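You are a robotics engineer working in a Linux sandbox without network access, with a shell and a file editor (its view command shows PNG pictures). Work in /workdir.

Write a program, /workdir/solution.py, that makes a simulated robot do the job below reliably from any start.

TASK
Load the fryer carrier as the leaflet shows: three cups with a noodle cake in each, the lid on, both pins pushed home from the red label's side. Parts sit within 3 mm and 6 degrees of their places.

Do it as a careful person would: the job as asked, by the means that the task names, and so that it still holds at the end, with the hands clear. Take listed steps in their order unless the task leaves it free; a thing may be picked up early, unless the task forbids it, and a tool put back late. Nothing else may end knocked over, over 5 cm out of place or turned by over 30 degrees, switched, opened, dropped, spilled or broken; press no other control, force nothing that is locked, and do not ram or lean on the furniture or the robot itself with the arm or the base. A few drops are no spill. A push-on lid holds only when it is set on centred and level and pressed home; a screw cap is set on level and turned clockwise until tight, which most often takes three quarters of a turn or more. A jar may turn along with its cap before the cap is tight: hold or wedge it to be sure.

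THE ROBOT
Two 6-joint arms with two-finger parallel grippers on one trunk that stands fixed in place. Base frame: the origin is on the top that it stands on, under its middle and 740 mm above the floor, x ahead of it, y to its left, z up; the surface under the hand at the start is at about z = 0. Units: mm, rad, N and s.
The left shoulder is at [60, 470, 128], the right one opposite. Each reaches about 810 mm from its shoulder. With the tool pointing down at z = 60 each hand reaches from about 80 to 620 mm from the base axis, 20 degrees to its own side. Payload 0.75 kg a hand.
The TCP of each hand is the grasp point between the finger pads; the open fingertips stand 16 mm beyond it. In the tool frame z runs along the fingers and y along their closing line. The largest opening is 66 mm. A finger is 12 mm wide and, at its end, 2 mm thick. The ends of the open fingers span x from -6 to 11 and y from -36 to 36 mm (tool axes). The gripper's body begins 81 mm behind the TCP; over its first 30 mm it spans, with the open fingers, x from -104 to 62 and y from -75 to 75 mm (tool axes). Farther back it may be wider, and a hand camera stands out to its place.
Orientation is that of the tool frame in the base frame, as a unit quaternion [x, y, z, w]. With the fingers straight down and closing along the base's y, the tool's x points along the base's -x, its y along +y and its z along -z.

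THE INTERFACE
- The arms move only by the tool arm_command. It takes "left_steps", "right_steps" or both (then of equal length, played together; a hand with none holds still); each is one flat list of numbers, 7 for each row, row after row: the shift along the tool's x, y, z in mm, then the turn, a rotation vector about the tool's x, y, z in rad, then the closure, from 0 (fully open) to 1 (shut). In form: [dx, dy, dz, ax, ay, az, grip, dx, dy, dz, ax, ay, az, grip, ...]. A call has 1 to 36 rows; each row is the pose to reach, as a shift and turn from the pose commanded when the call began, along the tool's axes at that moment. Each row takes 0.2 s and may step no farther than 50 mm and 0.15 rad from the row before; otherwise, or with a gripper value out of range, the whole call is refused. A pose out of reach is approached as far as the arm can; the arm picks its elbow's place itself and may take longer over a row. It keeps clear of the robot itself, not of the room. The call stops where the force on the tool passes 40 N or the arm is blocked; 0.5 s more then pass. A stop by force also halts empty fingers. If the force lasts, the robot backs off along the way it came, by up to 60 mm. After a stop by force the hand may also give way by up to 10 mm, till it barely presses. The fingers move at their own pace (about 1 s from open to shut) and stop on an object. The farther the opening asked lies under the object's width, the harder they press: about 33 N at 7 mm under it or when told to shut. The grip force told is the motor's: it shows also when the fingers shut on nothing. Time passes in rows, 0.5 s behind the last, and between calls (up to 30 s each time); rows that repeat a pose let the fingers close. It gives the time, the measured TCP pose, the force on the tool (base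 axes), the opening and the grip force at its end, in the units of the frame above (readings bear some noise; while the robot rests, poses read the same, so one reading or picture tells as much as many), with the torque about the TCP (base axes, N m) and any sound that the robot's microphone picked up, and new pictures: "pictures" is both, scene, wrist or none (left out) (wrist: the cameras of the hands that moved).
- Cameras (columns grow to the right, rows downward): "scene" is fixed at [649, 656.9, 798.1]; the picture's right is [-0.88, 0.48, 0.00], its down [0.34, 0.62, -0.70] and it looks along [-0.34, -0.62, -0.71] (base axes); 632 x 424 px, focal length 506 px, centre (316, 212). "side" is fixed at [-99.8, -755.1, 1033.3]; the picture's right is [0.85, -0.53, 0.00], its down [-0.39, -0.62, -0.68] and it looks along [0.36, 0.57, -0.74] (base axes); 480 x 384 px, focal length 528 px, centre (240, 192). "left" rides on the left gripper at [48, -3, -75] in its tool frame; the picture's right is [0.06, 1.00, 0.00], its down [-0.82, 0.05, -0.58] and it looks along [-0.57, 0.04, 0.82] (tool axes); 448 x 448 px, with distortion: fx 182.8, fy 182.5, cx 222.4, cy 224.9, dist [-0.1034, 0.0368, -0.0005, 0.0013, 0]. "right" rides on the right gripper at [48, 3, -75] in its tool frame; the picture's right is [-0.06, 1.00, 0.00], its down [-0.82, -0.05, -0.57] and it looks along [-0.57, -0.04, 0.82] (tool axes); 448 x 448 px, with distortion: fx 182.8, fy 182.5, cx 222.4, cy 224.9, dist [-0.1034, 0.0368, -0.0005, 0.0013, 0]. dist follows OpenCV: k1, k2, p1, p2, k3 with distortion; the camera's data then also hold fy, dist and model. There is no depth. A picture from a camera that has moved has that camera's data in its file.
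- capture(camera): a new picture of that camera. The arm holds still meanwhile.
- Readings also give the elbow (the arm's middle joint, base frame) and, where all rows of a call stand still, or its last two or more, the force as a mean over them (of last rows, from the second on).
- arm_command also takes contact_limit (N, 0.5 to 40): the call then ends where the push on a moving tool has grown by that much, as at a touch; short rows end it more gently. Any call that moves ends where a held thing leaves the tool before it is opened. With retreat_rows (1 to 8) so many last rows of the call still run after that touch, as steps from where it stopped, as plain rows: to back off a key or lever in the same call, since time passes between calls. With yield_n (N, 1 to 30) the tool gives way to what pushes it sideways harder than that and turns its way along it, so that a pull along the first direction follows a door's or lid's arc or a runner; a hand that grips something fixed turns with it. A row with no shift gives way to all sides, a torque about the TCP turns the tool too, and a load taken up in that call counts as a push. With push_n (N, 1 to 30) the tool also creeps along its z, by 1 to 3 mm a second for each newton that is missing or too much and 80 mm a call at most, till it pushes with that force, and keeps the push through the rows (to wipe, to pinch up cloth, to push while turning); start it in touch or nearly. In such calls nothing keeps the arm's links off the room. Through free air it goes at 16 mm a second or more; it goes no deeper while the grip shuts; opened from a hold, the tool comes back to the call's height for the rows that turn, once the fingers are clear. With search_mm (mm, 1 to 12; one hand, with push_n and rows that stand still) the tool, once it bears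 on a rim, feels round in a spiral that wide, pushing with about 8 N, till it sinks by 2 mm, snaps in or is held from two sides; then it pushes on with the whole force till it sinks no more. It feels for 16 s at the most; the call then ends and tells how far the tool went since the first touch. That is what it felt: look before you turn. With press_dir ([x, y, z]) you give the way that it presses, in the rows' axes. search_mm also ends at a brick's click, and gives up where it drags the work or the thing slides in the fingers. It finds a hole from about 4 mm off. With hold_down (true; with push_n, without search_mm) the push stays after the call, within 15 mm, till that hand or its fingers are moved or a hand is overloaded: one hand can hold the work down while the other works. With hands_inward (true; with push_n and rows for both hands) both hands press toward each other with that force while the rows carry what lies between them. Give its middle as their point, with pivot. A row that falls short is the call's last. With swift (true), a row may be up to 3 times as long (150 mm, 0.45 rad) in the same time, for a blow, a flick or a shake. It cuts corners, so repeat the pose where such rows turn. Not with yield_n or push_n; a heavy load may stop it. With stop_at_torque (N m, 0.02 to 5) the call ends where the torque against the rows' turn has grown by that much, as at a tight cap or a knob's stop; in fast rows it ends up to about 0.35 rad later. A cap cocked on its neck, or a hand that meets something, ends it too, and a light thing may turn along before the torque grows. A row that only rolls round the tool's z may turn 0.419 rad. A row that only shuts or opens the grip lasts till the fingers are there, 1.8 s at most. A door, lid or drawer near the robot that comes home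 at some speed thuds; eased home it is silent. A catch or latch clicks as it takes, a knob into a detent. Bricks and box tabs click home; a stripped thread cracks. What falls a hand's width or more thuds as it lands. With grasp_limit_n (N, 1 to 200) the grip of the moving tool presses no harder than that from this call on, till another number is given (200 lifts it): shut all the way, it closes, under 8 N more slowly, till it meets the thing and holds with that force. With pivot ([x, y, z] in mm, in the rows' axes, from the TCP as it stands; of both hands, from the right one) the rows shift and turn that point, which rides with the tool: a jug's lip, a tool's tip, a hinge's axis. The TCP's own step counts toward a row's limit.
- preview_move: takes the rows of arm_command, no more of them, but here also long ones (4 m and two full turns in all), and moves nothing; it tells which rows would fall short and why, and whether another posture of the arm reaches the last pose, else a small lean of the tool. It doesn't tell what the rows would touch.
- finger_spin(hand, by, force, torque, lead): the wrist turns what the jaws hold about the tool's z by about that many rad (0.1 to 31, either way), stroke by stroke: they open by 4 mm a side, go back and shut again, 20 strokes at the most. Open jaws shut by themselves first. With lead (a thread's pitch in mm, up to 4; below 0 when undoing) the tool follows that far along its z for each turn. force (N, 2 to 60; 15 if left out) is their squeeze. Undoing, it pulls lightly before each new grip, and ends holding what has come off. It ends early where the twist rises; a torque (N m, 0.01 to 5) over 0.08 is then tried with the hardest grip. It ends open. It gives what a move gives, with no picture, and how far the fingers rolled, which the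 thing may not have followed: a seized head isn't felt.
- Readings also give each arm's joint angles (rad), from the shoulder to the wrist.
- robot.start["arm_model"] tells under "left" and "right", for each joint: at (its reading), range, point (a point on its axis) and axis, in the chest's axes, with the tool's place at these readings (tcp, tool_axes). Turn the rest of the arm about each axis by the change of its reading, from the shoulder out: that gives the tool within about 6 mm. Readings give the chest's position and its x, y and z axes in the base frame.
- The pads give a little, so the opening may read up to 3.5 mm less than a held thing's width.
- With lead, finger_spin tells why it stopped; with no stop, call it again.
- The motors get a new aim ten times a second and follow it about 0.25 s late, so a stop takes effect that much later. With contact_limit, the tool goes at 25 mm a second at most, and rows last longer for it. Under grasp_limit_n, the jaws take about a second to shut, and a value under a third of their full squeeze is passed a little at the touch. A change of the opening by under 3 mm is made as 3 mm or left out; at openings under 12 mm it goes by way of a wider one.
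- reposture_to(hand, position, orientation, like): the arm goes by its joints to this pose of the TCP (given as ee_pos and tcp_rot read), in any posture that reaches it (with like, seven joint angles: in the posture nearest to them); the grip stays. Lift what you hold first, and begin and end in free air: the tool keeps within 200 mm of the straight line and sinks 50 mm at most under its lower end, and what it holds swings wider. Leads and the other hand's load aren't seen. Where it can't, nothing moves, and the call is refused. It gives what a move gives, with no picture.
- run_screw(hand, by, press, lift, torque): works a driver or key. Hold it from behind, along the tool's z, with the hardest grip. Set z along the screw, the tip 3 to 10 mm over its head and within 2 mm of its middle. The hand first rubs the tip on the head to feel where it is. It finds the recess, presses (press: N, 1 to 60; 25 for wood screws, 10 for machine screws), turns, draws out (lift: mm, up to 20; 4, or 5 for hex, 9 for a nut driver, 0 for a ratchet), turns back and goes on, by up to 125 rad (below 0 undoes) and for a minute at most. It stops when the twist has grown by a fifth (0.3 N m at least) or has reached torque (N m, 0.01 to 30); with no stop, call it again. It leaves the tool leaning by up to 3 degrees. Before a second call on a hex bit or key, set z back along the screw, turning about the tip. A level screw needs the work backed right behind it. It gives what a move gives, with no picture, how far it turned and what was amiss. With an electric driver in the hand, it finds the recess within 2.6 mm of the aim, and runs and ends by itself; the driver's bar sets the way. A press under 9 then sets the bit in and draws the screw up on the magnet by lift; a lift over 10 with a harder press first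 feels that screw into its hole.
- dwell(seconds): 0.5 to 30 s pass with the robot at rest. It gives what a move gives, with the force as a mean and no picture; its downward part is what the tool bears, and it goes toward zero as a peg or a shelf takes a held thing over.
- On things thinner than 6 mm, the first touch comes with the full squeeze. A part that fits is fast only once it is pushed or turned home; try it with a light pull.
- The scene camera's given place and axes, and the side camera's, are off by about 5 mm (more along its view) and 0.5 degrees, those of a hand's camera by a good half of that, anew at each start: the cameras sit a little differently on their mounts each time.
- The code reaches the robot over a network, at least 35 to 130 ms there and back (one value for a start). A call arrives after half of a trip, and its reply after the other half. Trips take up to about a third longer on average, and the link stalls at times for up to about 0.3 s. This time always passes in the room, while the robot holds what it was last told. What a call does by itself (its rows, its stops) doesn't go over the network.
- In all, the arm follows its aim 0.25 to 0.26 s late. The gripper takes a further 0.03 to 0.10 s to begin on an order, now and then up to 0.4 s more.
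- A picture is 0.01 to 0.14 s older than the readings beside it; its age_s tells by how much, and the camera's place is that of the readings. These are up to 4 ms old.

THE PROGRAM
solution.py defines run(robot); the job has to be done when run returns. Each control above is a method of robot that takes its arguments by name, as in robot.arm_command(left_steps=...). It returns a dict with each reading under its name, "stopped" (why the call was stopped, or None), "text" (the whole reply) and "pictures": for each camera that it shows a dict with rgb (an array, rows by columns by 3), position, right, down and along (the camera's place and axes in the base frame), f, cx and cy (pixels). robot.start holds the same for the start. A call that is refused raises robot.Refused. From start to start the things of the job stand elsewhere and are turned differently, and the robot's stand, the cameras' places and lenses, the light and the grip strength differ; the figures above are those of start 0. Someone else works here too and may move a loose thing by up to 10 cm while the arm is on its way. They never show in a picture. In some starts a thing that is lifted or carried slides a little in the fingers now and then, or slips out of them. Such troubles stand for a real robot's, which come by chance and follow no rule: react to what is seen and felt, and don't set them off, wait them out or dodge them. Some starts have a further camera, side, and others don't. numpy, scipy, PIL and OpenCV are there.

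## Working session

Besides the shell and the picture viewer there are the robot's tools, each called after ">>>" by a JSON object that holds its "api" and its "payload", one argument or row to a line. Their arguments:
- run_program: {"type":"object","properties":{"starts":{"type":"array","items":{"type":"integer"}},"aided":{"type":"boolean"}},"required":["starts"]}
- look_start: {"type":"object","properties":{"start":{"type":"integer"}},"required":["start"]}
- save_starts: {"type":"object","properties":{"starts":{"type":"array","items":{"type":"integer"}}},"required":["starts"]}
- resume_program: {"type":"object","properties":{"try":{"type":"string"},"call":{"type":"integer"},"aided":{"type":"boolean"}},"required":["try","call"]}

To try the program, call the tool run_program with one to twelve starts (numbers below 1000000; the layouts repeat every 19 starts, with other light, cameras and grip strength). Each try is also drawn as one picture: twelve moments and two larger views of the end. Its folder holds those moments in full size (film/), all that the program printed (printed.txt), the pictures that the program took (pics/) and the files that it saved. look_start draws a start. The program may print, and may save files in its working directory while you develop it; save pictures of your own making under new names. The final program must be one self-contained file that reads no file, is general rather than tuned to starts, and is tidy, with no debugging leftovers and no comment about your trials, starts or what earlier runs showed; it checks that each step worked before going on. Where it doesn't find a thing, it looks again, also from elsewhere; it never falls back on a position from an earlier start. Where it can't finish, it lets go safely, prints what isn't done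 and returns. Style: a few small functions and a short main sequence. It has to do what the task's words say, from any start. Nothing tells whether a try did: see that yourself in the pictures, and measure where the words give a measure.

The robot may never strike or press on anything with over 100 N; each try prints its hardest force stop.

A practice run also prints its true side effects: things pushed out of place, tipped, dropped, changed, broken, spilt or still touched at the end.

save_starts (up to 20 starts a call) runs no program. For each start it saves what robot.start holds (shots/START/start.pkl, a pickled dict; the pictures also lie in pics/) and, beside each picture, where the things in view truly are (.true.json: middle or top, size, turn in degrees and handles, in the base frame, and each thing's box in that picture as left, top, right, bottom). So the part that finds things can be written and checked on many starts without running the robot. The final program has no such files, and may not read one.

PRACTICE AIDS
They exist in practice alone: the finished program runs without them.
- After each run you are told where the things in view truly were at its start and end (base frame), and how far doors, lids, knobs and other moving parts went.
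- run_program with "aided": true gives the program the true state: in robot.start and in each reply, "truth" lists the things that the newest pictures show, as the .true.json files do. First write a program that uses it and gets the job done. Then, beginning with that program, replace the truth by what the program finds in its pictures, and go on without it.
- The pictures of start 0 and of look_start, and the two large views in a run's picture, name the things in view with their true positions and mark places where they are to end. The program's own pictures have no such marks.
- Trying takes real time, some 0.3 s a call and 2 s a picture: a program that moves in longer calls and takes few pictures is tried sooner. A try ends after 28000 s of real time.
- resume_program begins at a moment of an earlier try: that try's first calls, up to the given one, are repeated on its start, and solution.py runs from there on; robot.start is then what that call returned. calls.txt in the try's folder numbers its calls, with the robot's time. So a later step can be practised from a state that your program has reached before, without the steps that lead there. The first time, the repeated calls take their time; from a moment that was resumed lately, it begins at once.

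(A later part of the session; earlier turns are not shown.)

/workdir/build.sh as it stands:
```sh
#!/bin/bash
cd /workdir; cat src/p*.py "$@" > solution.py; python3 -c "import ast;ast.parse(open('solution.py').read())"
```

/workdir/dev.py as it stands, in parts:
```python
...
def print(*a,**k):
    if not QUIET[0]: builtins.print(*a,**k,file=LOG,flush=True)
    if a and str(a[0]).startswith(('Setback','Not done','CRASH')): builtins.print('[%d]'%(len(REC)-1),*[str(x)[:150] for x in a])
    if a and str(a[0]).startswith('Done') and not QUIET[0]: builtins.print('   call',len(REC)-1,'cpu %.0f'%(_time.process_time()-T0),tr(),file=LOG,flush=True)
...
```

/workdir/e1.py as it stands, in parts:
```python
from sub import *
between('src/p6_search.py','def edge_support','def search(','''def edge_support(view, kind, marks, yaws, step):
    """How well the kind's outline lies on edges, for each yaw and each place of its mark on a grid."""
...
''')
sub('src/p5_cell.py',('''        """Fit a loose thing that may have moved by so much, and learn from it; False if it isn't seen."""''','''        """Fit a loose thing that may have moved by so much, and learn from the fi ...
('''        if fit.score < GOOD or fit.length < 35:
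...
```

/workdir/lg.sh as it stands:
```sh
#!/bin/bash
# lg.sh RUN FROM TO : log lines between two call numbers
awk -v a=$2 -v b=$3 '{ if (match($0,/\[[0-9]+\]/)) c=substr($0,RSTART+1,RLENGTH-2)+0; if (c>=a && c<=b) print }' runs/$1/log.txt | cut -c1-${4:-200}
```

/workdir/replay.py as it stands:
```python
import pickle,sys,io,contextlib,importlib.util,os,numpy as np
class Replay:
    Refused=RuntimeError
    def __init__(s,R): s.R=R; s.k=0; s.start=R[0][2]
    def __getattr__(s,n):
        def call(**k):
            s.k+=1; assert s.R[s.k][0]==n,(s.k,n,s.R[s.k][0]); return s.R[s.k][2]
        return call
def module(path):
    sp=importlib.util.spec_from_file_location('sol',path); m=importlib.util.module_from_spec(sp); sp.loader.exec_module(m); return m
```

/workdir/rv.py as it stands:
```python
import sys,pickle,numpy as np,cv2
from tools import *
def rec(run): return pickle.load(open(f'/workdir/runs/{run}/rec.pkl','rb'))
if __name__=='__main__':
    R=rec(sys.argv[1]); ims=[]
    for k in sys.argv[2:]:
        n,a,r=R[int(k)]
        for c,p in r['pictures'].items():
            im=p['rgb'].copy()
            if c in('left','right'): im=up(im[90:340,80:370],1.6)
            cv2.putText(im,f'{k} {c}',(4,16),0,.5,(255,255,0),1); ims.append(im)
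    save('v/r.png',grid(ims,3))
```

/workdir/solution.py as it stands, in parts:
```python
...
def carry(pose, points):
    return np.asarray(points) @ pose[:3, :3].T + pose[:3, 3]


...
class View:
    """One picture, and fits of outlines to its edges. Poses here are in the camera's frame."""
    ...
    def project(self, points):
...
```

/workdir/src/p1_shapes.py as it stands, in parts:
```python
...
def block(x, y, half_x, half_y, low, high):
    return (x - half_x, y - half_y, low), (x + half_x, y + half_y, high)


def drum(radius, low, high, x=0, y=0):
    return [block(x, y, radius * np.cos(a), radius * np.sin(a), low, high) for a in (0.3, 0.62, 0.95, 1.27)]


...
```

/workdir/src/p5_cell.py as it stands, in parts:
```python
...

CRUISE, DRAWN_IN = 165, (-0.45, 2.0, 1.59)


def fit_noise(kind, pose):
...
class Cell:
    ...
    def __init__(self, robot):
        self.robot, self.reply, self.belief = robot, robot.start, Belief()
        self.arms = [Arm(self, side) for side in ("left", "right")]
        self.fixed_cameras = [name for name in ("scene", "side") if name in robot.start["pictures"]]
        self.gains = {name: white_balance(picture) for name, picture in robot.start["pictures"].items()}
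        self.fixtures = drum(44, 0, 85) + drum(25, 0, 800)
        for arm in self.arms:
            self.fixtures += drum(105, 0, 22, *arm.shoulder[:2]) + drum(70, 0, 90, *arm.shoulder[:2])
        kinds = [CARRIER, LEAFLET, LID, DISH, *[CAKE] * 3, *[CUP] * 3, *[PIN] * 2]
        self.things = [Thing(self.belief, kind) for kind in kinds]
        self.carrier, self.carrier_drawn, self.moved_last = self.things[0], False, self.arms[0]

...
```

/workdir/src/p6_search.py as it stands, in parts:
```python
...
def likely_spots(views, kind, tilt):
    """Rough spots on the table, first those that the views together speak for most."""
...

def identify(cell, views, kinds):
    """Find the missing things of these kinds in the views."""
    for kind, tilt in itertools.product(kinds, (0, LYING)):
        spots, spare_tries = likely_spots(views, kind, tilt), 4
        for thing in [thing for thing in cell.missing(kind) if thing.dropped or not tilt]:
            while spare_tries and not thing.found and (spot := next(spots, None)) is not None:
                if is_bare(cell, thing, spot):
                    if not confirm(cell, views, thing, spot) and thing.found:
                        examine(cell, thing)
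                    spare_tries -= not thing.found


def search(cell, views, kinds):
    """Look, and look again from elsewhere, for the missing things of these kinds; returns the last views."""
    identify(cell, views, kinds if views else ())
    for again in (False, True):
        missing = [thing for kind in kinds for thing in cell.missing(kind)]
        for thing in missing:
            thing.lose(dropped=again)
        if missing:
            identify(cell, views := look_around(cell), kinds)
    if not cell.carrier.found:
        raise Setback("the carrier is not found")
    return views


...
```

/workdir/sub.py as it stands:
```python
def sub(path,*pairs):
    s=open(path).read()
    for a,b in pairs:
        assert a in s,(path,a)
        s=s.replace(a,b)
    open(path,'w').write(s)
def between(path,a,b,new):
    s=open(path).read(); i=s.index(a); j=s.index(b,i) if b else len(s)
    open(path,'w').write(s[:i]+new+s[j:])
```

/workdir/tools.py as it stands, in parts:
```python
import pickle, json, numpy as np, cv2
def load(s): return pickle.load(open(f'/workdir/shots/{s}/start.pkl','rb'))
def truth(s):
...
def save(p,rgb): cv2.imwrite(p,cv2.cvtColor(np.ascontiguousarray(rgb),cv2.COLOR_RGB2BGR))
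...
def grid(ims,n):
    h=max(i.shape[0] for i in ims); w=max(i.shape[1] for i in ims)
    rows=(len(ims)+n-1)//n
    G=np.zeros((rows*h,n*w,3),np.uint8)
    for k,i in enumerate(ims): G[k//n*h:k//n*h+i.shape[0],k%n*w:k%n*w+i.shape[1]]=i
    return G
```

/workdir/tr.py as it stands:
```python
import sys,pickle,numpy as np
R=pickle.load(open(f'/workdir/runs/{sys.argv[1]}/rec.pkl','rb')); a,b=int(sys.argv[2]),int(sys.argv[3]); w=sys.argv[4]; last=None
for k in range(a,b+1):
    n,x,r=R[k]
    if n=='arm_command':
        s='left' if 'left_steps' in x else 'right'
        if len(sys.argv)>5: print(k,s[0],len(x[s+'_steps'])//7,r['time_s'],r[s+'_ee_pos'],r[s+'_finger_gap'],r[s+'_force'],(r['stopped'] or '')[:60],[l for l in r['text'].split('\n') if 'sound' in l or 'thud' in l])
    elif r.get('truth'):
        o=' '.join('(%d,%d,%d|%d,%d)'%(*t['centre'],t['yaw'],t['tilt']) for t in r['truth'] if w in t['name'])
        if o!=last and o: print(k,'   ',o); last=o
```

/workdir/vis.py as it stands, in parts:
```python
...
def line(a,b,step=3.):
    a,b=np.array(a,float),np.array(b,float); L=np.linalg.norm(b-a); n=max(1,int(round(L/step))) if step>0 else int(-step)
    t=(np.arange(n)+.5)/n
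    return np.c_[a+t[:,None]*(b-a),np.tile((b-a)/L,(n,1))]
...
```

```bash
cd /workdir && python3 - <<'E'
import pickle,numpy as np
np.set_printoptions(precision=2,suppress=True,linewidth=200)
R=pickle.load(open('runs/061_start178/rec.pkl','rb'))
for k in list(range(159,168))+list(range(194,206)):
    n,x,r=R[k]
    if n=='arm_command':
        s='left' if 'left_steps' in x else 'right'
        print(k,s,len(x[s+'_steps'])//7,r['time_s'],r[s+'_ee_pos'],r[s+'_joint angles'],r[s+'_force'],(r['stopped'] or '')[:40])
    else: print(k,n,x)
M,C,S=pickle.load(open('runs/061_start178/moves.pkl','rb'))
for m in M:
    if m[0]==200:
        print(m[2]); print(m[4]); print(m[5])
for t in R[0][2]['truth']: print(t['name'],t['centre'],t.get('size'),t['yaw'])
E
./lg.sh 061_start178 218 300 160 | grep -v "^  " | head -30
```

```text
159 left 7 330.4 [438.9, 213.5, 77.0] [0.326, 0.274, 0.0, 1.93, 0.977, 0.824, -1.356] [0.7, -0.5, -0.6] stopped in row 7 (left hand): the held t
160 capture {'camera': 'left'}
161 left 4 332.4 [438.8, 213.8, 76.8] [0.326, 0.274, 0.0, 1.93, 0.976, 0.824, -1.356] [-2.1, 1.3, -2.0] 
162 left 10 335.0 [439.7, 216.5, 200.1] [0.321, 0.103, 0.0, 1.712, 0.752, 1.086, -0.981] [-0.7, -0.4, -8.1] 
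163 left 4 337.9 [439.9, 216.7, 200.4] [0.321, 0.103, 0.0, 1.71, 0.749, 1.086, -0.979] [-3.3, 1.6, -2.0] 
164 capture {'camera': 'left'}
165 capture {'camera': 'right'}
166 left 17 343.2 [306.0, 473.0, 227.4] [-0.005, -0.36, 0.0, 1.939, -0.009, 1.583, -0.009] [10.9, -0.4, 4.9] 
167 right 31 350.1 [165.2, -685.9, 193.5] [-1.127, -0.375, 0.0, 2.065, 0.012, 1.468, 1.239] [3.8, -8.3, 3.7] 
194 right 19 436.0 [27.4, -638.4, 145.5] [-1.768, -0.611, 0.0, 2.393, 0.005, 1.353, -0.045] [-0.6, -3.1, 0.1] 
195 capture {'camera': 'right'}
196 right 19 440.6 [-37.0, -625.3, 144.8] [-2.14, -0.56, 0.0, 2.365, 0.01, 1.337, -1.464] [2.7, -0.1, 6.2] 
197 capture {'camera': 'right'}
198 right 13 443.9 [-42.0, -660.2, 146.0] [-2.068, -0.442, 0.0, 2.279, 0.005, 1.3, -2.45] [5.6, 5.7, -1.5] 
199 capture {'camera': 'right'}
200 right 35 458.0 [112.8, -678.9, 162.7] [-1.25, -0.452, 0.0, 2.231, -0.084, 1.368, -1.159] [0.2, 0.1, -1.4] stopped in row 28 (right hand): the forc
201 right 4 459.4 [113.0, -678.6, 202.7] [-1.25, -0.469, 0.0, 2.108, -0.079, 1.513, -1.173] [0.5, -3.2, -7.6] 
202 capture {'camera': 'left'}
203 capture {'camera': 'right'}
204 right 35 467.4 [251.8, -380.3, 182.6] [0.473, -0.475, 0.0, 2.178, -0.037, 1.447, 1.035] [6.0, 1.9, 5.1] 
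205 right 26 473.2 [67.9, -270.3, 143.3] [1.529, -0.489, 0.0, 2.323, 0.003, 1.314, 2.403] [1.6, 8.5, 3.9] 
[-2.07 -0.44  2.28  0.01  1.3  -2.45]
[[-2.07 -0.44  2.28  0.01  1.3  -2.45]
 [-2.06 -0.44  2.28  0.01  1.3  -2.44]
 [-2.05 -0.44  2.28  0.01  1.3  -2.43]
 [-2.04 -0.44  2.28  0.01  1.3  -2.42]
 [-2.03 -0.44  2.28  0.01  1.3  -2.4 ]
 [-2.02 -0.44  2.28  0.01  1.3  -2.38]
 [-2.   -0.44  2.27  0.01  1.31 -2.35]
 [-1.98 -0.44  2.27  0.01  1.31 -2.33]
 [-1.95 -0.44  2.27  0.01  1.31 -2.29]
 [-1.92 -0.44  2.27  0.01  1.31 -2.26]
 [-1.89 -0.45  2.27  0.01  1.31 -2.22]
 [-1.86 -0.45  2.27  0.01  1.32 -2.17]
 [-1.83 -0.45  2.26  0.01  1.32 -2.13]
 [-1.79 -0.45  2.26  0.01  1.32 -2.08]
 [-1.75 -0.45  2.26  0.01  1.33 -2.02]
 [-1.71 -0.45  2.26  0.01  1.33 -1.96]
 [-1.66 -0.45  2.25  0.01  1.33 -1.9 ]
 [-1.62 -0.45  2.25  0.01  1.34 -1.84]
 [-1.57 -0.45  2.25  0.01  1.34 -1.78]
 [-1.52 -0.45  2.25  0.01  1.34 -1.71]
 [-1.46 -0.45  2.24  0.01  1.35 -1.63]
 [-1.41 -0.45  2.24  0.01  1.35 -1.56]
 [-1.35 -0.45  2.24  0.01  1.35 -1.48]
 [-1.29 -0.45  2.23  0.01  1.36 -1.4 ]
 [-1.23 -0.45  2.23  0.01  1.36 -1.32]
 [-1.17 -0.46  2.23  0.01  1.36 -1.24]
 [-1.11 -0.46  2.23  0.01  1.37 -1.15]
 [-1.04 -0.46  2.22  0.01  1.37 -1.07]
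 [-0.98 -0.46  2.22  0.01  1.37 -0.98]
 [-0.91 -0.46  2.22  0.01  1.38 -0.89]
 [-0.84 -0.46  2.22  0.01  1.38 -0.8 ]
 [-0.77 -0.46  2.21  0.01  1.38 -0.7 ]
 [-0.7  -0.46  2.21  0.01  1.39 -0.61]
 [-0.63 -0.46  2.21  0.01  1.39 -0.51]
 [-0.56 -0.46  2.21  0.01  1.39 -0.42]
 [-0.49 -0.46  2.21  0.01  1.39 -0.32]
 [-0.42 -0.46  2.21  0.01  1.39 -0.22]
 [-0.35 -0.46  2.21  0.01  1.39 -0.13]
 [-0.27 -0.46  2.21  0.01  1.39 -0.03]
 [-0.2  -0.47  2.21  0.01  1.39  0.07]
 [-0.13 -0.47  2.21  0.01  1.39  0.16]
 [-0.06 -0.47  2.21  0.01  1.39  0.26]
 [ 0.01 -0.47  2.22  0.01  1.39  0.36]
 [ 0.08 -0.47  2.22  0.01  1.39  0.45]
 [ 0.15 -0.47  2.22  0.01  1.39  0.55]
 [ 0.22 -0.47  2.22  0.01  1.39  0.64]
 [ 0.29 -0.47  2.23  0.01  1.38  0.74]
 [ 0.36 -0.47  2.23  0.01  1.38  0.83]
 [ 0.43 -0.47  2.23  0.01  1.38  0.92]
 [ 0.49 -0.48  2.24  0.01  1.38  1.01]
 [ 0.56 -0.48  2.24  0.01  1.37  1.09]
 [ 0.62 -0.48  2.25  0.01  1.37  1.18]
 [ 0.68 -0.48  2.25  0.01  1.37  1.26]
 [ 0.74 -0.48  2.25  0.01  1.36  1.34]
 [ 0.8  -0.48  2.26  0.01  1.36  1.42]
 [ 0.86 -0.48  2.26  0.01  1.36  1.5 ]
 [ 0.91 -0.48  2.27  0.01  1.35  1.58]
 [ 0.97 -0.49  2.27  0.01  1.35  1.65]
 [ 1.02 -0.49  2.28  0.01  1.35  1.72]
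 [ 1.07 -0.49  2.28  0.01  1.35  1.78]
 [ 1.11 -0.49  2.28  0.01  1.34  1.84]
 [ 1.16 -0.49  2.29  0.01  1.34  1.9 ]
 [ 1.2  -0.49  2.29  0.01  1.34  1.96]
 [ 1.24 -0.49  2.3   0.01  1.33  2.02]
 [ 1.28 -0.49  2.3   0.01  1.33  2.07]
 [ 1.31 -0.49  2.3   0.01  1.33  2.11]
 [ 1.35 -0.49  2.31  0.01  1.33  2.16]
 [ 1.38 -0.5   2.31  0.01  1.33  2.2 ]
 [ 1.4  -0.5   2.31  0.01  1.32  2.23]
 [ 1.43 -0.5   2.31  0.01  1.32  2.27]
 [ 1.45 -0.5   2.32  0.01  1.32  2.29]
 [ 1.47 -0.5   2.32  0.01  1.32  2.32]
 [ 1.48 -0.5   2.32  0.01  1.32  2.34]
 [ 1.5  -0.5   2.32  0.01  1.32  2.36]
 [ 1.51 -0.5   2.32  0.01  1.32  2.37]
 [ 1.51 -0.5   2.32  0.01  1.32  2.38]
 [ 1.52 -0.5   2.32  0.01  1.32  2.39]
 [ 1.52 -0.5   2.32  0.01  1.32  2.39]]
[-1.25 -0.45  2.23 -0.08  1.37 -1.16]
fryer carrier [398.0, 87.0, 43.0] [260.0, 233.0, 86.0] -91.0
perforated steel cup [206.0, 337.0, 23.0] [56.0, 56.0, 46.0] 31.0
small noodle cake [182.0, -169.0, 22.0] [46.0, 46.0, 36.0] -76.0
perforated steel cup [168.0, 91.0, 23.0] [56.0, 56.0, 46.0] -142.0
small noodle cake [263.0, -226.0, 22.0] [46.0, 46.0, 36.0] -36.0
perforated steel cup [406.0, 289.0, 23.0] [56.0, 56.0, 46.0] 12.0
small noodle cake [308.0, -138.0, 22.0] [46.0, 46.0, 36.0] 4.0
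carrier lid [633.0, 316.0, 16.0] [258.0, 64.0, 31.0] 82.0
brass locking pin [236.0, 240.0, 9.0] [18.0, 58.0, 18.0] -14.0
brass locking pin [130.0, 197.0, 9.0] [18.0, 58.0, 18.0] -168.0
white cake dish [254.0, -189.0, 8.0] [190.0, 250.0, 16.0] -76.0
leaflet [664.0, -102.0, 133.0] [420.0, 193.0, 265.0] -95.0
CONFIRM [218] cup True  [-176. -268.] [-212.3 -292.7] 88 err 619.6 88 tilt 1.6
CONFIRM [229] cup False  [-211.6 -269.7] [-212.3 -292.7] 88  tilt 1.6
CONFIRM [229] cup True  [ 216. -556.] [ 224.5 -564.9] 176 err 593.9 176 tilt 1.6
CONFIRM [241] cup False  [ 201.6 -563.1] [ 224.5 -564.9] 176  tilt 1.6
CONFIRM [241] cup True  [ 260. -556.] [ 238.3 -563.2] -0 err 590.1 -0 tilt 1.6
CONFIRM [252] cup False  [ 261.3 -563.2] [ 238.3 -563.2] -0  tilt 1.6
CONFIRM [252] cup True  [ 168. -556.] [ 189.8 -566.4] 169 err 602.1 169 tilt 1.6
CONFIRM [263] cup False  [ 167.2 -561.9] [ 189.8 -566.4] 169  tilt 1.6
CONFIRM [263] cup True  [756. 304.] [828.4 283.4] 166 err 394.0 166 tilt 1.6
CONFIRM [275] cup False  [806.1 289. ] [828.4 283.4] 166  tilt 1.6
```

```bash
cd /workdir && ./lg.sh 061_start178 275 420 160 | grep -v "^  " | head -30; python3 tr.py 061_start178 150 420 cup | head -20; python3 fv.py 061_start178:164 165 199 203; cat fv.py
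```

```text
CONFIRM [275] cup False  [806.1 289. ] [828.4 283.4] 166  tilt 1.6
CONFIRM [311] cup True sure [448. 196.] [456.9 174.4] 118 err 26.1 118 tilt 1.6
CONFIRM [323] cup True sure [446.  194.6] [436.4 215.3] -62 err 19.9 -62 tilt 1.6
PICK [323] cup left cost 5.0 [452.9 183.9  38. ] pitch 0.00 [ 0.6  0.6  1.4 -0.   1.2 -0.5]
CONFIRM [357] cup True sure [ 70. 120.] [ 48.5 121.7] 1 err 21.5 1 tilt 1.6
PICK [357] cup left cost 3.7 [ 87.4 120.   36.2] pitch 0.88 [ 1.1  0.5  1.8  0.6  1.5 -2.2]
CONFIRM [390] cup True sure [ 70. 120.] [ 71.3 118.7] 0 err 2.7 0 tilt 0.0
PICK [390] cup left cost 1.4 [ 73.1 117.7  43.1] pitch 0.05 [ 1.6  0.1  2.  -0.1  0.9  1.1]
Done: cup 3
PICK [420] cake right cost 2.6 [ 308.3 -140.4   41.3] pitch 0.25 [ 0.9  0.2  2.  -0.1  0.7  0.2]
151     (323,90,31|54,0) (322,21,31|-114,0) (445,205,28|27,90)
160     (323,90,31|54,0) (322,21,31|-114,0) (444,197,27|28,90)
336     (323,90,31|54,0) (322,21,31|-114,0) (444,197,28|28,90)
341     (323,90,31|54,0) (322,21,31|-114,0) (68,119,61|90,90)
349     (323,90,31|54,0) (322,21,31|-114,0) (70,121,28|90,90)
368     (323,90,31|54,0) (322,21,31|-114,0) (70,121,28|91,90)
374     (323,90,31|54,0) (322,21,31|-114,0) (68,123,54|-140,3)
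382     (323,90,31|54,0) (322,21,31|-114,0) (69,120,23|-139,0)
400     (323,90,31|54,0) (322,21,31|-114,0) (69,119,23|-139,0)
404     (323,90,31|54,0) (322,21,31|-114,0) (323,161,145|129,0)
406     (323,90,31|54,0) (322,21,31|-114,0) (325,158,61|129,0)
414     (323,90,31|54,0) (322,21,31|-114,0) (323,156,50|129,1)
417     (323,90,31|54,0) (322,21,31|-114,0) (325,156,31|129,0)
# fv.py RUN:k ... full pictures
import sys
from rv import *
ims=[]; C={}
for a in sys.argv[1:]:
    if ':' in a: run,a=a.split(':')
    R=C.setdefault(run,None) or rec(run); C[run]=R
    for c,p in (R[int(a)][2].get('pictures') or {}).items():
        im=cv2.resize(p['rgb'],(448,448)).copy(); cv2.putText(im,f'{a} {c}',(4,16),0,.5,(255,255,0),1); ims.append(im)
save('/workdir/v/r.png',grid(ims,3))
```

View /workdir/v/r.png

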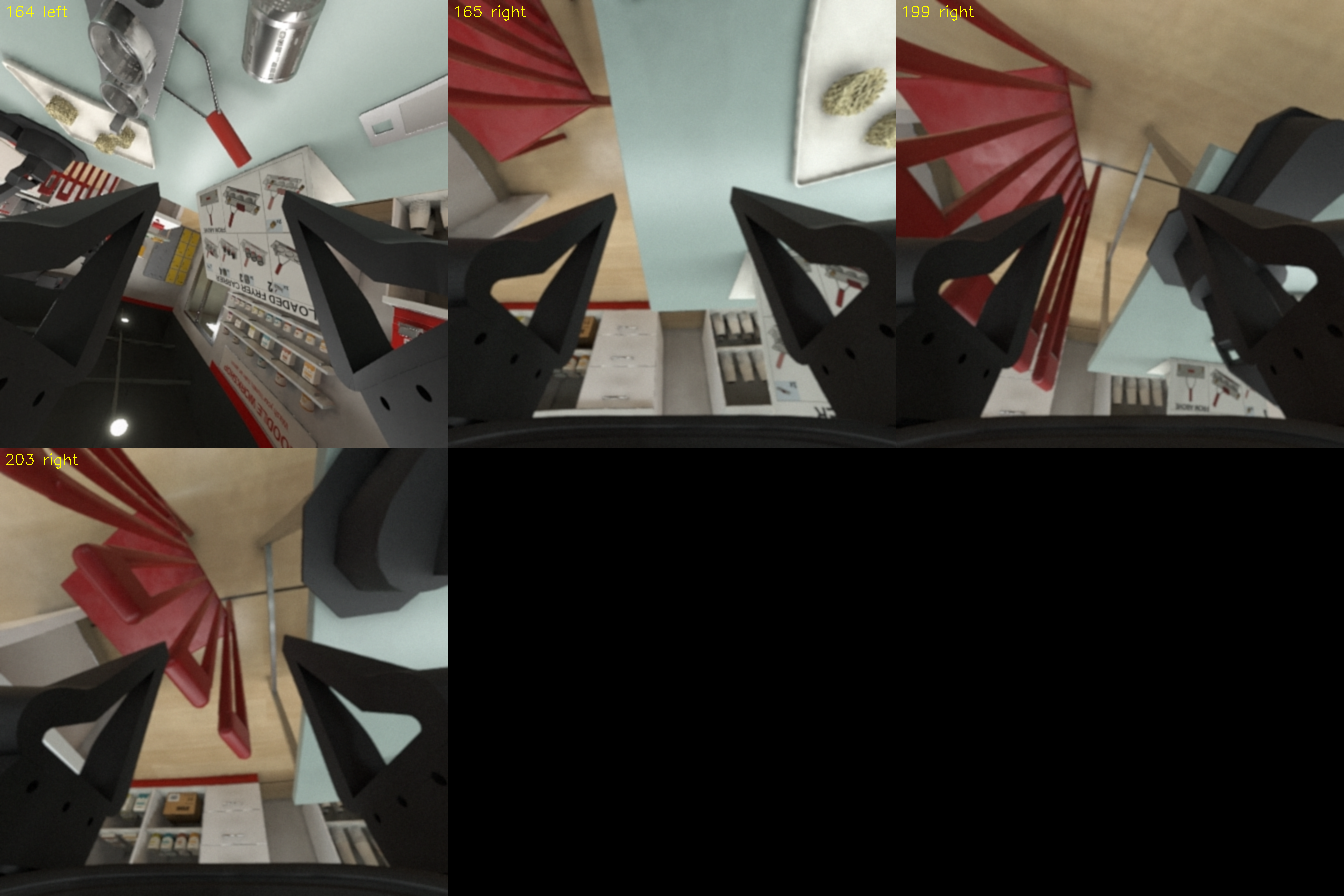

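```bash
cd /workdir && ls shots | tr '\n' ' '; cat tools.py | head -40; cat > te.py <<'E'
import pickle,numpy as np,cv2,sys,os
from tools import *
import solution as S
ims=[]
for s in sys.argv[1:]:
    st=pickle.load(open(f'shots/{s}/start.pkl','rb'))
    xs=np.arange(1100,-500,-4); ys=np.arange(1000,-1000,-4)
    P=np.stack(np.meshgrid(xs,ys,indexing='ij')+(np.zeros((len(xs),len(ys))),),-1)
    for c in ('scene','side'):
        if c not in st['pictures']: ims.append(np.zeros((400,500,3),np.uint8)); continue
        v=S.View(st['pictures'][c]); uv=v.project(S.carry(np.linalg.inv(v.given),P)).astype(np.float32)
        im=cv2.remap(v.picture['rgb'],uv,None,cv2.INTER_LINEAR)
        for y in (-600,0,600): cv2.line(im,((1000-y)//4,0),((1000-y)//4,400),(255,255,0),1)
        for x in (-200,0,760): cv2.line(im,(0,(1100-x)//4),(500,(1100-x)//4),(255,255,0),1)
        cv2.putText(im,f'{s} {c}',(4,16),0,.5,(255,0,255),1); ims.append(im)
save('v/r.png',grid(ims,4))
E
python3 te.py 0 1 2 7 9 16
```

```text
0 1 10 11 12 13 14 15 16 17 18 2 3 4 5 6 7 8 86 9 import pickle, json, numpy as np, cv2
def load(s): return pickle.load(open(f'/workdir/shots/{s}/start.pkl','rb'))
def truth(s):
    T={}
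    out=[]
    for c in ['scene','side','left','right']:
        try: t=json.load(open(f'/workdir/shots/{s}/pics/000_{c}.true.json'))['things']
        except FileNotFoundError: continue
        for a in t:
            k=(a['name'],tuple(a['centre']))
            if k not in T: T[k]=a; out.append(a)
    return out
def save(p,rgb): cv2.imwrite(p,cv2.cvtColor(np.ascontiguousarray(rgb),cv2.COLOR_RGB2BGR))
def up(im,k): return cv2.resize(im,None,fx=k,fy=k,interpolation=cv2.INTER_CUBIC)
def grid(ims,n):
    h=max(i.shape[0] for i in ims); w=max(i.shape[1] for i in ims)
    rows=(len(ims)+n-1)//n
    G=np.zeros((rows*h,n*w,3),np.uint8)
    for k,i in enumerate(ims): G[k//n*h:k//n*h+i.shape[0],k%n*w:k%n*w+i.shape[1]]=i
    return G
```

View /workdir/v/r.png

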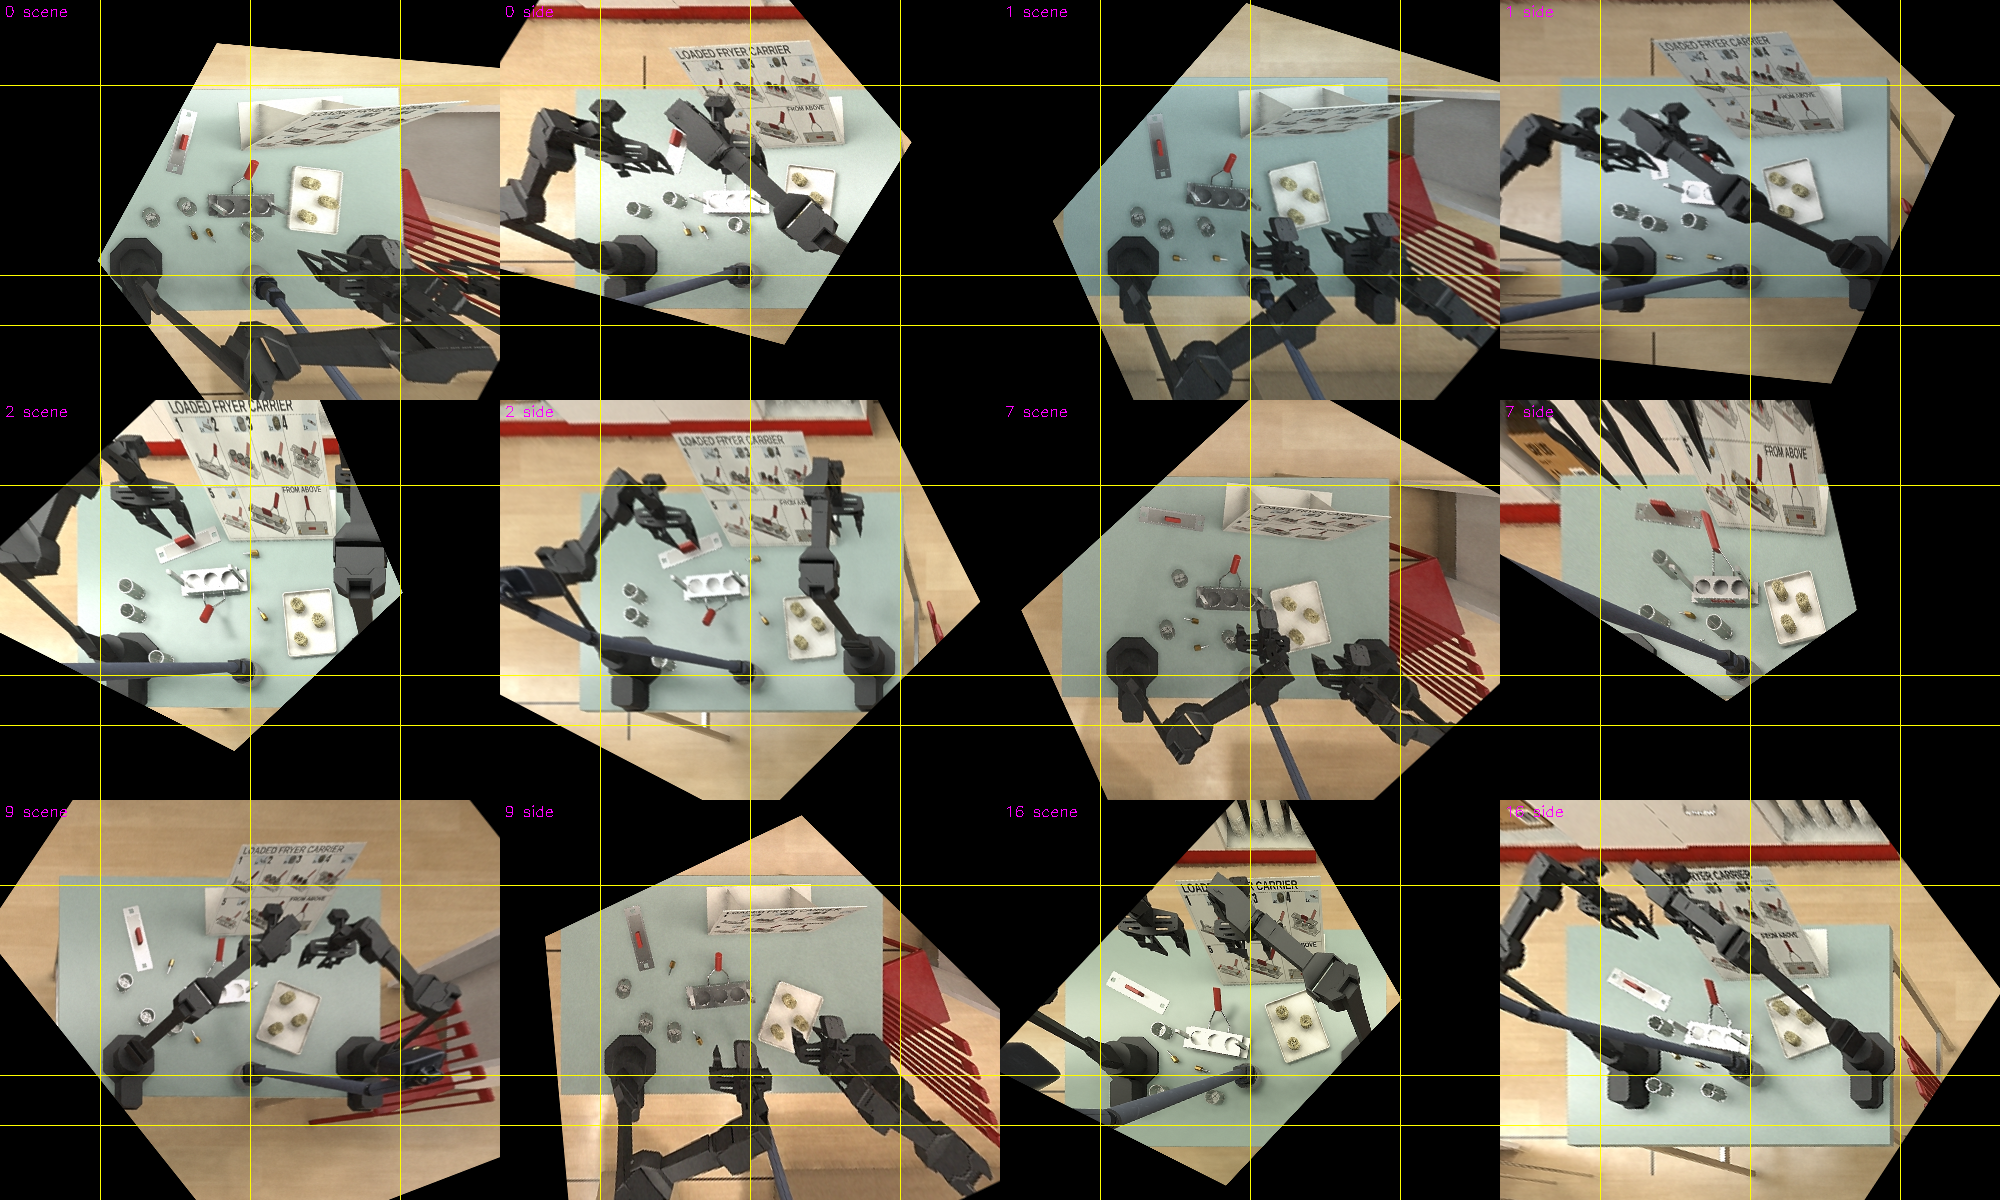

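```bash
cd /workdir && cp -r src src_bak6 && python3 - <<'E'
from sub import sub
sub('src/p5_cell.py',
('CRUISE, DRAWN_IN = 165, (-0.45, 2.0, 1.59)\n','CRUISE, DRAWN_IN = 165, (-0.45, 2.0, 1.59)\nBESIDE_TABLE = [block(0, y, 1000, 300, 0, 220) for y in (-870, 990)]  # Furniture may stand there.\n'),
('self.fixtures = drum(44, 0, 85) + drum(25, 0, 800)','self.fixtures = BESIDE_TABLE + drum(44, 0, 85) + drum(25, 0, 800)'))
E
# how often was the true part the first candidate in the first pass of a recovery?
for d in runs/05[5-9]_* runs/06*; do awk -v d=$d '/^Setback/{s=1;n=0;out=""} /^CONFIRM/&&s{out=out" | "$2" "$3" "$4; if(match($0,/err [0-9.]+/)) out=out" "substr($0,RSTART+4,RLENGTH-4)} /^PICK|^Done/&&s{if(out!="")print d,out; s=0}' $d/log.txt; done | cut -c1-260
```

```text
runs/055_start145  | [495] pin True 21.5
runs/055_start145  | [529] pin True 21.7
runs/055_start145  | [563] pin True 21.6
runs/055_start145  | [597] pin True 22.0
runs/055_start145  | [632] pin True 22.0
runs/056_start145  | [398] pin True 2.2 | [411] pin True 3.0 | [423] pin True 2.6
runs/056_start145  | [442] pin True 98.8 | [454] pin False | [454] pin True 36.7 | [468] pin True 36.7 | [480] pin True 36.8
runs/057_start145  | [409] pin True 18.1 | [420] pin True 16.5 | [458] carrier True 3.6 | [470] pin True 16.3
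runs/058_start152  | [124] cup True 3.0
runs/058_start157  | [104] cup True 23.2 | [114] cup True 23.9
runs/058_start157  | [193] cup True 1.4 | [204] cup True 1.1
runs/058_start157  | [289] cake True 0.7 | [300] cake True 0.9
runs/058_start157  | [496] pin True 0.8 | [506] pin True 0.7 | [517] pin True 1.2
runs/058_start159  | [119] cup True 5.1
runs/058_start159  | [230] cake False | [266] cake False
runs/058_start161  | [50] carrier True 5.2 | [50] cup False | [50] cup True 462.5 | [61] cup False | [61] cup False | [61] cup True 460.4 | [71] cup False | [71] pin True 784.8 | [81] pin False | [118] lid True 6.6 | [118] cake True 2.5 | [118] cake True 2.6 |
runs/058_start161  | [263] cup True 5.7 | [274] cup True 5.2
runs/059_start162  | [203] cake True 4.3 | [214] cake True 3.1
runs/059_start163  | [69] cup True 7.8
runs/059_start165  | [78] cup True 5.7 | [88] cup True 5.5
runs/059_start165  | [185] cup True 6.3 | [197] cup True 5.7
runs/059_start169  | [441] pin True 1.2 | [452] pin True 2.0 | [463] pin True 1.8
runs/059_start170  | [280] lid True 10.4
runs/059_start173  | [172] cup True 6.5
runs/061_start174  | [185] cake True 1.4
runs/061_start175  | [269] cake True 2.3 | [279] cake True 3.1
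runs/061_start176  | [273] lid True 0.8
runs/061_start177  | [232] cake True 10.2 | [243] cake True 9.6
runs/061_start178  | [137] cup True 29.9 | [147] cup True 17.9
runs/061_start178  | [218] cup True 619.6 | [229] cup False | [229] cup True 593.9 | [241] cup False | [241] cup True 590.1 | [252] cup False | [252] cup True 602.1 | [263] cup False | [263] cup True 394.0 | [275] cup False | [311] cup True 26.1 | [323] cup Tr
runs/061_start187  | [181] cup True 1.0
```

```bash
cd /workdir && python3 - <<'E'
from sub import sub
sub('src/p6_search.py',
('''    """Find the missing things of these kinds in the views."""
''','''    """Find the missing things of these kinds in the views. The fewer these are, the fewer guesses are followed up."""
'''),
('likely_spots(views, kind, tilt), 4\n','likely_spots(views, kind, tilt), min(len(views) // 2, 4)\n'),
('identify(cell, views, kinds if views else ())','identify(cell, views, kinds)'))
E
awk 'length>120{print FILENAME": "FNR": "length}' src/p*.py; ./build.sh dev.py; python3 bf2.py '061_*' | tail -24; python3 br.py '061_*' | tail -22; ./lg.sh 061_start178 680 705 200
```

```text
061_start171 left axis [0.03, -0.77, -0.64] [0.06, -0.82, -0.57] miss [1.5 0.  0.7] slide [-3.5 -3.1 -1.2] [-4.2 -3.6 -1.7]
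061_start171 right axis [0.01, 0.74, -0.67] [0.03, 0.81, -0.59] miss [0.7 0.2 0.6] slide [ 4.  -0.9 -0.4] [ 4.8 -1.3 -0.6]
061_start172 left axis [-0.03, -0.74, -0.67] [0.01, -0.78, -0.63] miss [-0.5 -1.4  1.7] slide [ 4.2 -0.9 -0.3] [ 4.3 -0.9 -0.3]
061_start172 right axis [0.03, 0.77, -0.63] [0.07, 0.83, -0.55] miss [0.8 0.8 1.1] slide [ 0.3 -2.8 -1.2] [ 0.2 -4.  -1.8]
061_start174 left axis [-0.01, -0.76, -0.65] [0.02, -0.81, -0.59] miss [ 0.9 -0.4  0.4] slide [ 1.6 -1.   0.5] [ 1.5 -1.3  0.4]
061_start174 right axis [-0.38, 0.68, -0.63] [-0.36, 0.73, -0.58] miss [1.1 1.1 0.9] slide [-6.3 -0.3 -0.4] [-6.3 -0.3 -0.3]
061_start175 left axis [-0.01, -0.77, -0.64] [0.02, -0.82, -0.57] miss [ 0.4 -0.1  1.3] slide [ 0.1 -2.7  0.7] [ 0.9 -2.5  0.9]
061_start175 right axis [-0.01, 0.6, -0.8] [0.02, 0.66, -0.75] miss [-0.2  0.9  0.7] slide [ 0.   0.7 -0.3] [ 0.4  0.6 -0.4]
061_start176 left axis [-0.01, -0.76, -0.65] [0.02, -0.81, -0.58] miss [-1.8 -0.8  1.7] slide [ 0.4 -0.7 -0.3] [ 0.6 -1.1 -0.3]
061_start176 right axis [0.02, 0.77, -0.64] [0.06, 0.82, -0.58] miss [0.  1.3 2. ] slide [-1.7  0.6 -0.5] [-2.   0.8 -0.7]
061_start177 left axis [-0.76, -0.0, -0.65] [-0.81, -0.05, -0.58] miss [0.3 0.7 0.3] slide [-3.2  2.5 -0.3] [-3.6  2.6 -0.4]
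061_start177 left axis [-0.66, 0.38, -0.65] [-0.71, 0.35, -0.61] miss [-0.6 -1.   1.8] slide [-4.2  5.3 -0.5] [-4.4  5.3 -0.5]
061_start178 left axis [-0.02, -0.74, -0.68] [0.01, -0.77, -0.64] miss [ 0.  -0.8  2.1] slide [ 2.3 -1.9  0.1] [ 2.4 -1.8  0.1]
061_start178 left axis [-0.01, -0.74, -0.67] [0.02, -0.79, -0.62] miss [ 0.7 -0.8  1.6] slide [ 2.7 -2.   0.5] [ 2.5 -2.2  0.5]
061_start178 right axis [-0.0, 0.76, -0.65] [0.03, 0.82, -0.57] miss [ 0.1 -0.3  1.4] slide [ 1.9 -1.7 -0.2] [ 2.3 -2.1 -0.2]
061_start179 left axis [-0.0, -0.75, -0.66] [0.04, -0.8, -0.6] miss [-0.1 -0.6  1.5] slide [-0.9 -0.5 -0.2] [-1.7 -0.6 -0.1]
061_start179 right axis [-0.06, 0.75, -0.65] [-0.02, 0.81, -0.59] miss [-0.3 -0.1  1.3] slide [-0.3 -0.8  1.5] [-0.8 -1.3  1.9]
061_start187 left axis [-0.01, -0.76, -0.65] [0.02, -0.81, -0.59] miss [ 0.6 -0.7  1.3] slide [ 2.4 -2.   0.5] [ 2.4 -2.1  0.5]
061_start187 right axis [-0.01, 0.62, -0.78] [-0.01, 0.69, -0.72] miss [1.9 0.7 1.1] slide [ 0.6  1.6 -0.1] [ 0.7  1.6 -0.1]
061_start192 right axis [-0.01, -0.74, -0.67] [-0.05, -0.8, -0.59] miss [-0.8 -0.6  1.6] slide [ 0.2  2.  -0.1] [-0.1  2.7 -0.2]
061_start192 left axis [-0.04, 0.76, -0.65] [-0.08, 0.8, -0.59] miss [0.4 0.6 1.2] slide [-2.9 -0.3 -1.6] [-3.4 -0.3 -1.8]
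061_start171 left brace y -5 post -109 dist 107 turn 0 shift 1 [('0', '18.6')]
061_start171 right brace y 9 post 112 dist 103 turn 0 shift 1 [('0', '21.9')]
061_start172 left brace y -14 post -102 dist 98 turn 0 shift 0 [('0', '20.3')]
061_start172 right brace y 12 post 113 dist 100 turn 0 shift 0 [('0', '22.5')]
061_start174 left brace y -11 post -113 dist 101 turn 0 shift 0 [('0', '23.6')]
061_start174 right brace y 8 post 111 dist 104 turn -1 shift 4 [('0', '-0.4'), ('2', '-0.7'), ('-2', '22.8')]
061_start175 left brace y -9 post -113 dist 103 turn 0 shift 0 [('0', '21.7')]
061_start175 right brace y -19 post 116 dist 131 turn 0 shift 1 [('0', '21.3')]
061_start176 left brace y -9 post -112 dist 103 turn 0 shift 0 [('0', '19.8')]
061_start176 right brace y 7 post 112 dist 105 turn 0 shift 0 [('0', '20.2')]
061_start177 left brace y -72 post -110 dist 40 turn 0 shift 0 [('0', '-0.3'), ('2', '22.2')]
061_start177 left brace y 17 post 119 dist 95 turn 0 shift 0 [('0', '20.8')]
061_start178 left brace y -13 post -110 dist 99 turn 0 shift 0 [('0', '0.5'), ('2', '21.8')]
061_start178 right brace y 6 post 116 dist 106 turn 0 shift 0 [('0', '20.6')]
061_start179 left brace y -8 post -121 dist 104 turn 0 shift 0 [('0', '20.8')]
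061_start179 right brace y 5 post 112 dist 107 turn 0 shift 1 [('0', '24.2')]
061_start187 left brace y 18 post -108 dist 130 turn 0 shift 0 [('0', '-0.4'), ('2', '0.1'), ('-2', '19.4')]
061_start187 right brace y -19 post 115 dist 131 turn 0 shift 0 [('0', '21.9')]
061_start192 right brace y 23 post -107 dist 135 turn 0 shift 0 [('0', '18.9')]
061_start192 left brace y 4 post 109 dist 108 turn 0 shift 0 [('0', '21.2')]
  TIP [680] settle [-0.8  0.7 -1. ] [-0.2  0.1] [ 7.8 15.7 -1.7]
  TIP [681] settle [-2.2 -1.5 -3.2] [-0.2 -0.1] [ 7.3 16.8 -1.8]
  TIP [682] settle [-2.8 -0.2  0.6] [ 0. -0.] [-0.2 -1.5 -6.9]
  settle True 3 [-0.3 -0.2  0.7] [-0.3  0.1  0. ]
  TIP [683] touch_ [ 0.2 -0.3 -0.2] [ 0.3 -0.1] [ 5.9 16.5 -1.3]
  TIP [684] feed_p [0.7 0.4 0.5] [0.  0.1] [ -6.8 -14.1  -3.6]
  TIP [685] feed_p [2.  0.9 0.3] [ 0.  -0.3] [ -9.6 -18.6  -3.9]
  fit 755 [686] meas pin 0.61 len 209 moved [0.1 0.3 0. ] [-0.4  0.   0.7] at [271.2 -23.7  67.8]
  fit 756 [686] meas pin 0.64 len 186 moved [-0.1  0.1  1. ] [0.1 9.  0.5] at [271.  -23.8  68.8]
  load [686] pin  [-0.   0.2 -0. ] [ 0.4  0.  -0.7]
  fit 757 [686] obse carrier 0.69 len 449 moved [-0.4  0.8 -0.3] [ 0.1 -0.   0. ] at [325.5  86.7  -0.3]
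  TIP [687] feed_p [ 4.1 -0.2 -0.1] [-0.2 -0.7] [ 0.5 10.1 -2.1]
  TIP [688] feed_p [ 4.9 -1.  -1.3] [-0.3 -0.7] [0.4 9.3 1. ]
  fit 758 [689] meas pin 0.60 len 200 moved [ 0.4  0.2 -0.2] [-0.4 -0.1  0.5] at [274.2 -25.1  66.6]
  fit 759 [689] meas pin 0.69 len 132 moved [-4.5  0.1  9.1] [ 0.6 27.7  0.9] at [269.3 -25.3  75.9]
  load [689] pin  [-0.2  0.1  0.2] [ 0.4 -0.1 -0.5]
  fit 760 [689] obse carrier 0.69 len 452 moved [ 0.5 -1.  -0.9] [-0.  0.  0.] at [326.3  85.2  -0.9]
  TIP [690] feed_p [ 5.1 -0.3 -1.1] [-0.5 -0.6] [-11.3 -11.1  -1.1]
  TIP [691] feed_p [ 5.3  0.2 -1.1] [-0.4 -0.5] [-15.7 -19.6   0.2]
  fit 761 [692] meas pin 0.62 len 197 moved [ 0.2  0.1 -0.3] [-0.5  0.  -0.9] at [274.3 -24.2  66.8]
  fit 762 [692] meas pin 0.71 len 138 moved [-4.6 -0.1  8.9] [ 0.3 28.3  0.5] at [269.6 -24.4  76. ]
  load [692] pin  [-0.1  0.1  0.3] [ 0.5 -0.   0.9]
  fit 763 [692] obse carrier 0.69 len 474 moved [ 0.1 -0.3 -0.4] [ 0.1 -0.   0.1] at [326.   85.7  -0.4]
  TIP [693] feed_p [ 8.5 -0.5 -1.2] [-1.4 -0.3] [-14.3 -18.4  -0.6]
  TIP [694] feed_p [12.4 -0.3 -1.2] [-1.7 -0.3] [-16.6 -19.8  -3.4]
  fit 764 [695] meas pin 0.59 len 189 moved [-0.   0.3 -0. ] [-0.4  0.   0.1] at [281.5 -23.8  66.8]
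  fit 765 [695] meas pin 0.71 len 137 moved [-2.9 -0.1  6.5] [ 0.3 25.4 -0.1] at [278.6 -24.2  73.3]
  load [695] pin TURNED [ 2.8  0.1 -6.5] [-0.1 25.4  0.7]
  fit 766 [695] obse carrier 0.70 len 563 moved [-0.1  0.6 -0.1] [0.1 0.  0.1] at [325.8  86.4  -0.1]
  settle True 4 [0.6 0.6 0.6] [ 0.2 -0.2  0.3]
Setback: the pin has turned in the fingers
```

```bash
cd /workdir && cat > tu.py <<'E'
import glob,re,pickle,numpy as np
for d in sorted(glob.glob('runs/0[3-6]*')):
    try: L=open(d+'/log.txt').read().split('\n')
    except: continue
    R=None
    for i,l in enumerate(L):
        if 'TURNED' in l:
            k=int(re.search(r'\[(\d+)\]',l)[1]); kind=l.split()[2]
            f=[re.search(r'(\d\.\d+) len (\d+)',x) for x in L[max(i-3,0):i] if 'meas' in x][-2:]
            try: R=R or pickle.load(open(d+'/rec.pkl','rb'))
            except: continue
            r=R[k][2]; side=R[k][1].get('camera'); w={'cake':'noodle'}.get(kind,kind)
            p=np.array(r['pictures'][side]['position']) if side else 0
            T=[t for t in r.get('truth') or [] if w in t['name']]
            t=min(T,key=lambda t:np.linalg.norm(t['centre']-p),default=None)
            print(d[5:],k,kind,[(m[1],m[2]) for m in f],l.split('TURNED')[1],t and (t['centre'][2],t['tilt']))
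E
python3 tu.py
```

```text
037_start113 457 lid [('0.47', '874'), ('0.59', '905')]  [-4.1  0.  -4.2] [-0.3 -9.  -0.4] (85.0, 7)
037_start113 484 lid [('0.46', '900'), ('0.58', '969')]  [-2.7 -0.1  0.7] [ 0.1 -7.2  1.4] (84.0, 7)
037_start113 525 lid [('0.43', '951'), ('0.54', '943')]  [1.  0.  1.1] [ 0.1 -8.4 -0.5] (84.0, 7)
037_start113 553 lid [('0.45', '1003'), ('0.55', '965')]  [ 6.5 -0.   1.7] [ 0.  -5.4  0.3] (158.0, 9)
037_start113 564 lid [('0.42', '989'), ('0.54', '1000')]  [-4.  -0.  -2.8] [-0.2 -8.9  0.3] (85.0, 7)
038_start114 408 lid [('0.59', '970'), ('0.72', '981')]  [ 2.4 -0.  -0.4] [ 0.1 -0.7  0.2] (152.0, 0)
044_start124 250 lid [('0.57', '973'), ('0.72', '959')]  [ 1.8 -0.  -0.4] [-0.6  5.5 -0.3] (151.0, 7)
052_start147 651 pin [('0.62', '188'), ('0.75', '303')]  [ 3.6 -0.1 -2.8] [ -0.  -20.3   0.3] (76.0, 24)
058_start152 281 lid [('0.49', '947'), ('0.72', '927')]  [-1.   0.  -5.1] [0.2 7.  0.4] (159.0, 8)
058_start157 131 cup [('0.57', '688'), ('0.70', '736')]  [-3.   0.2 -0.3] [ 2.5 25.3  0.8] (51.0, 26)
059_start162 344 lid [('0.56', '950'), ('0.72', '927')]  [ 0.5 -0.1 -0.1] [-0.5  7.7 -0.5] (152.0, 9)
061_start177 412 pin [('0.64', '99'), ('0.77', '77')]  [ 3.1  0.1 -1.9] [0.1 8.4 0.1] (63.0, 7)
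061_start178 695 pin [('0.59', '189'), ('0.71', '137')]  [ 2.8  0.1 -6.5] [-0.1 25.4  0.7] (67.0, 2)
```

```bash
cd /workdir && MOVE=1 timeout 550 python3 mock.py 0.02 0 2>&1 | tail -12; ./build.sh && wc -l solution.py && grep -n "open(\|pickle\|truth" solution.py
```

```text
carrier [346.6  91.5] 0 room 28
[316] Setback: the left arm stopped (mock)
0 calls 478 66s DONE 
1911 solution.py
1063:def looks_open(view, cup, end):
1081:        if sum(looks_open(view, thing, 0) - looks_open(view, thing, np.pi) for view in views) < 0:
```

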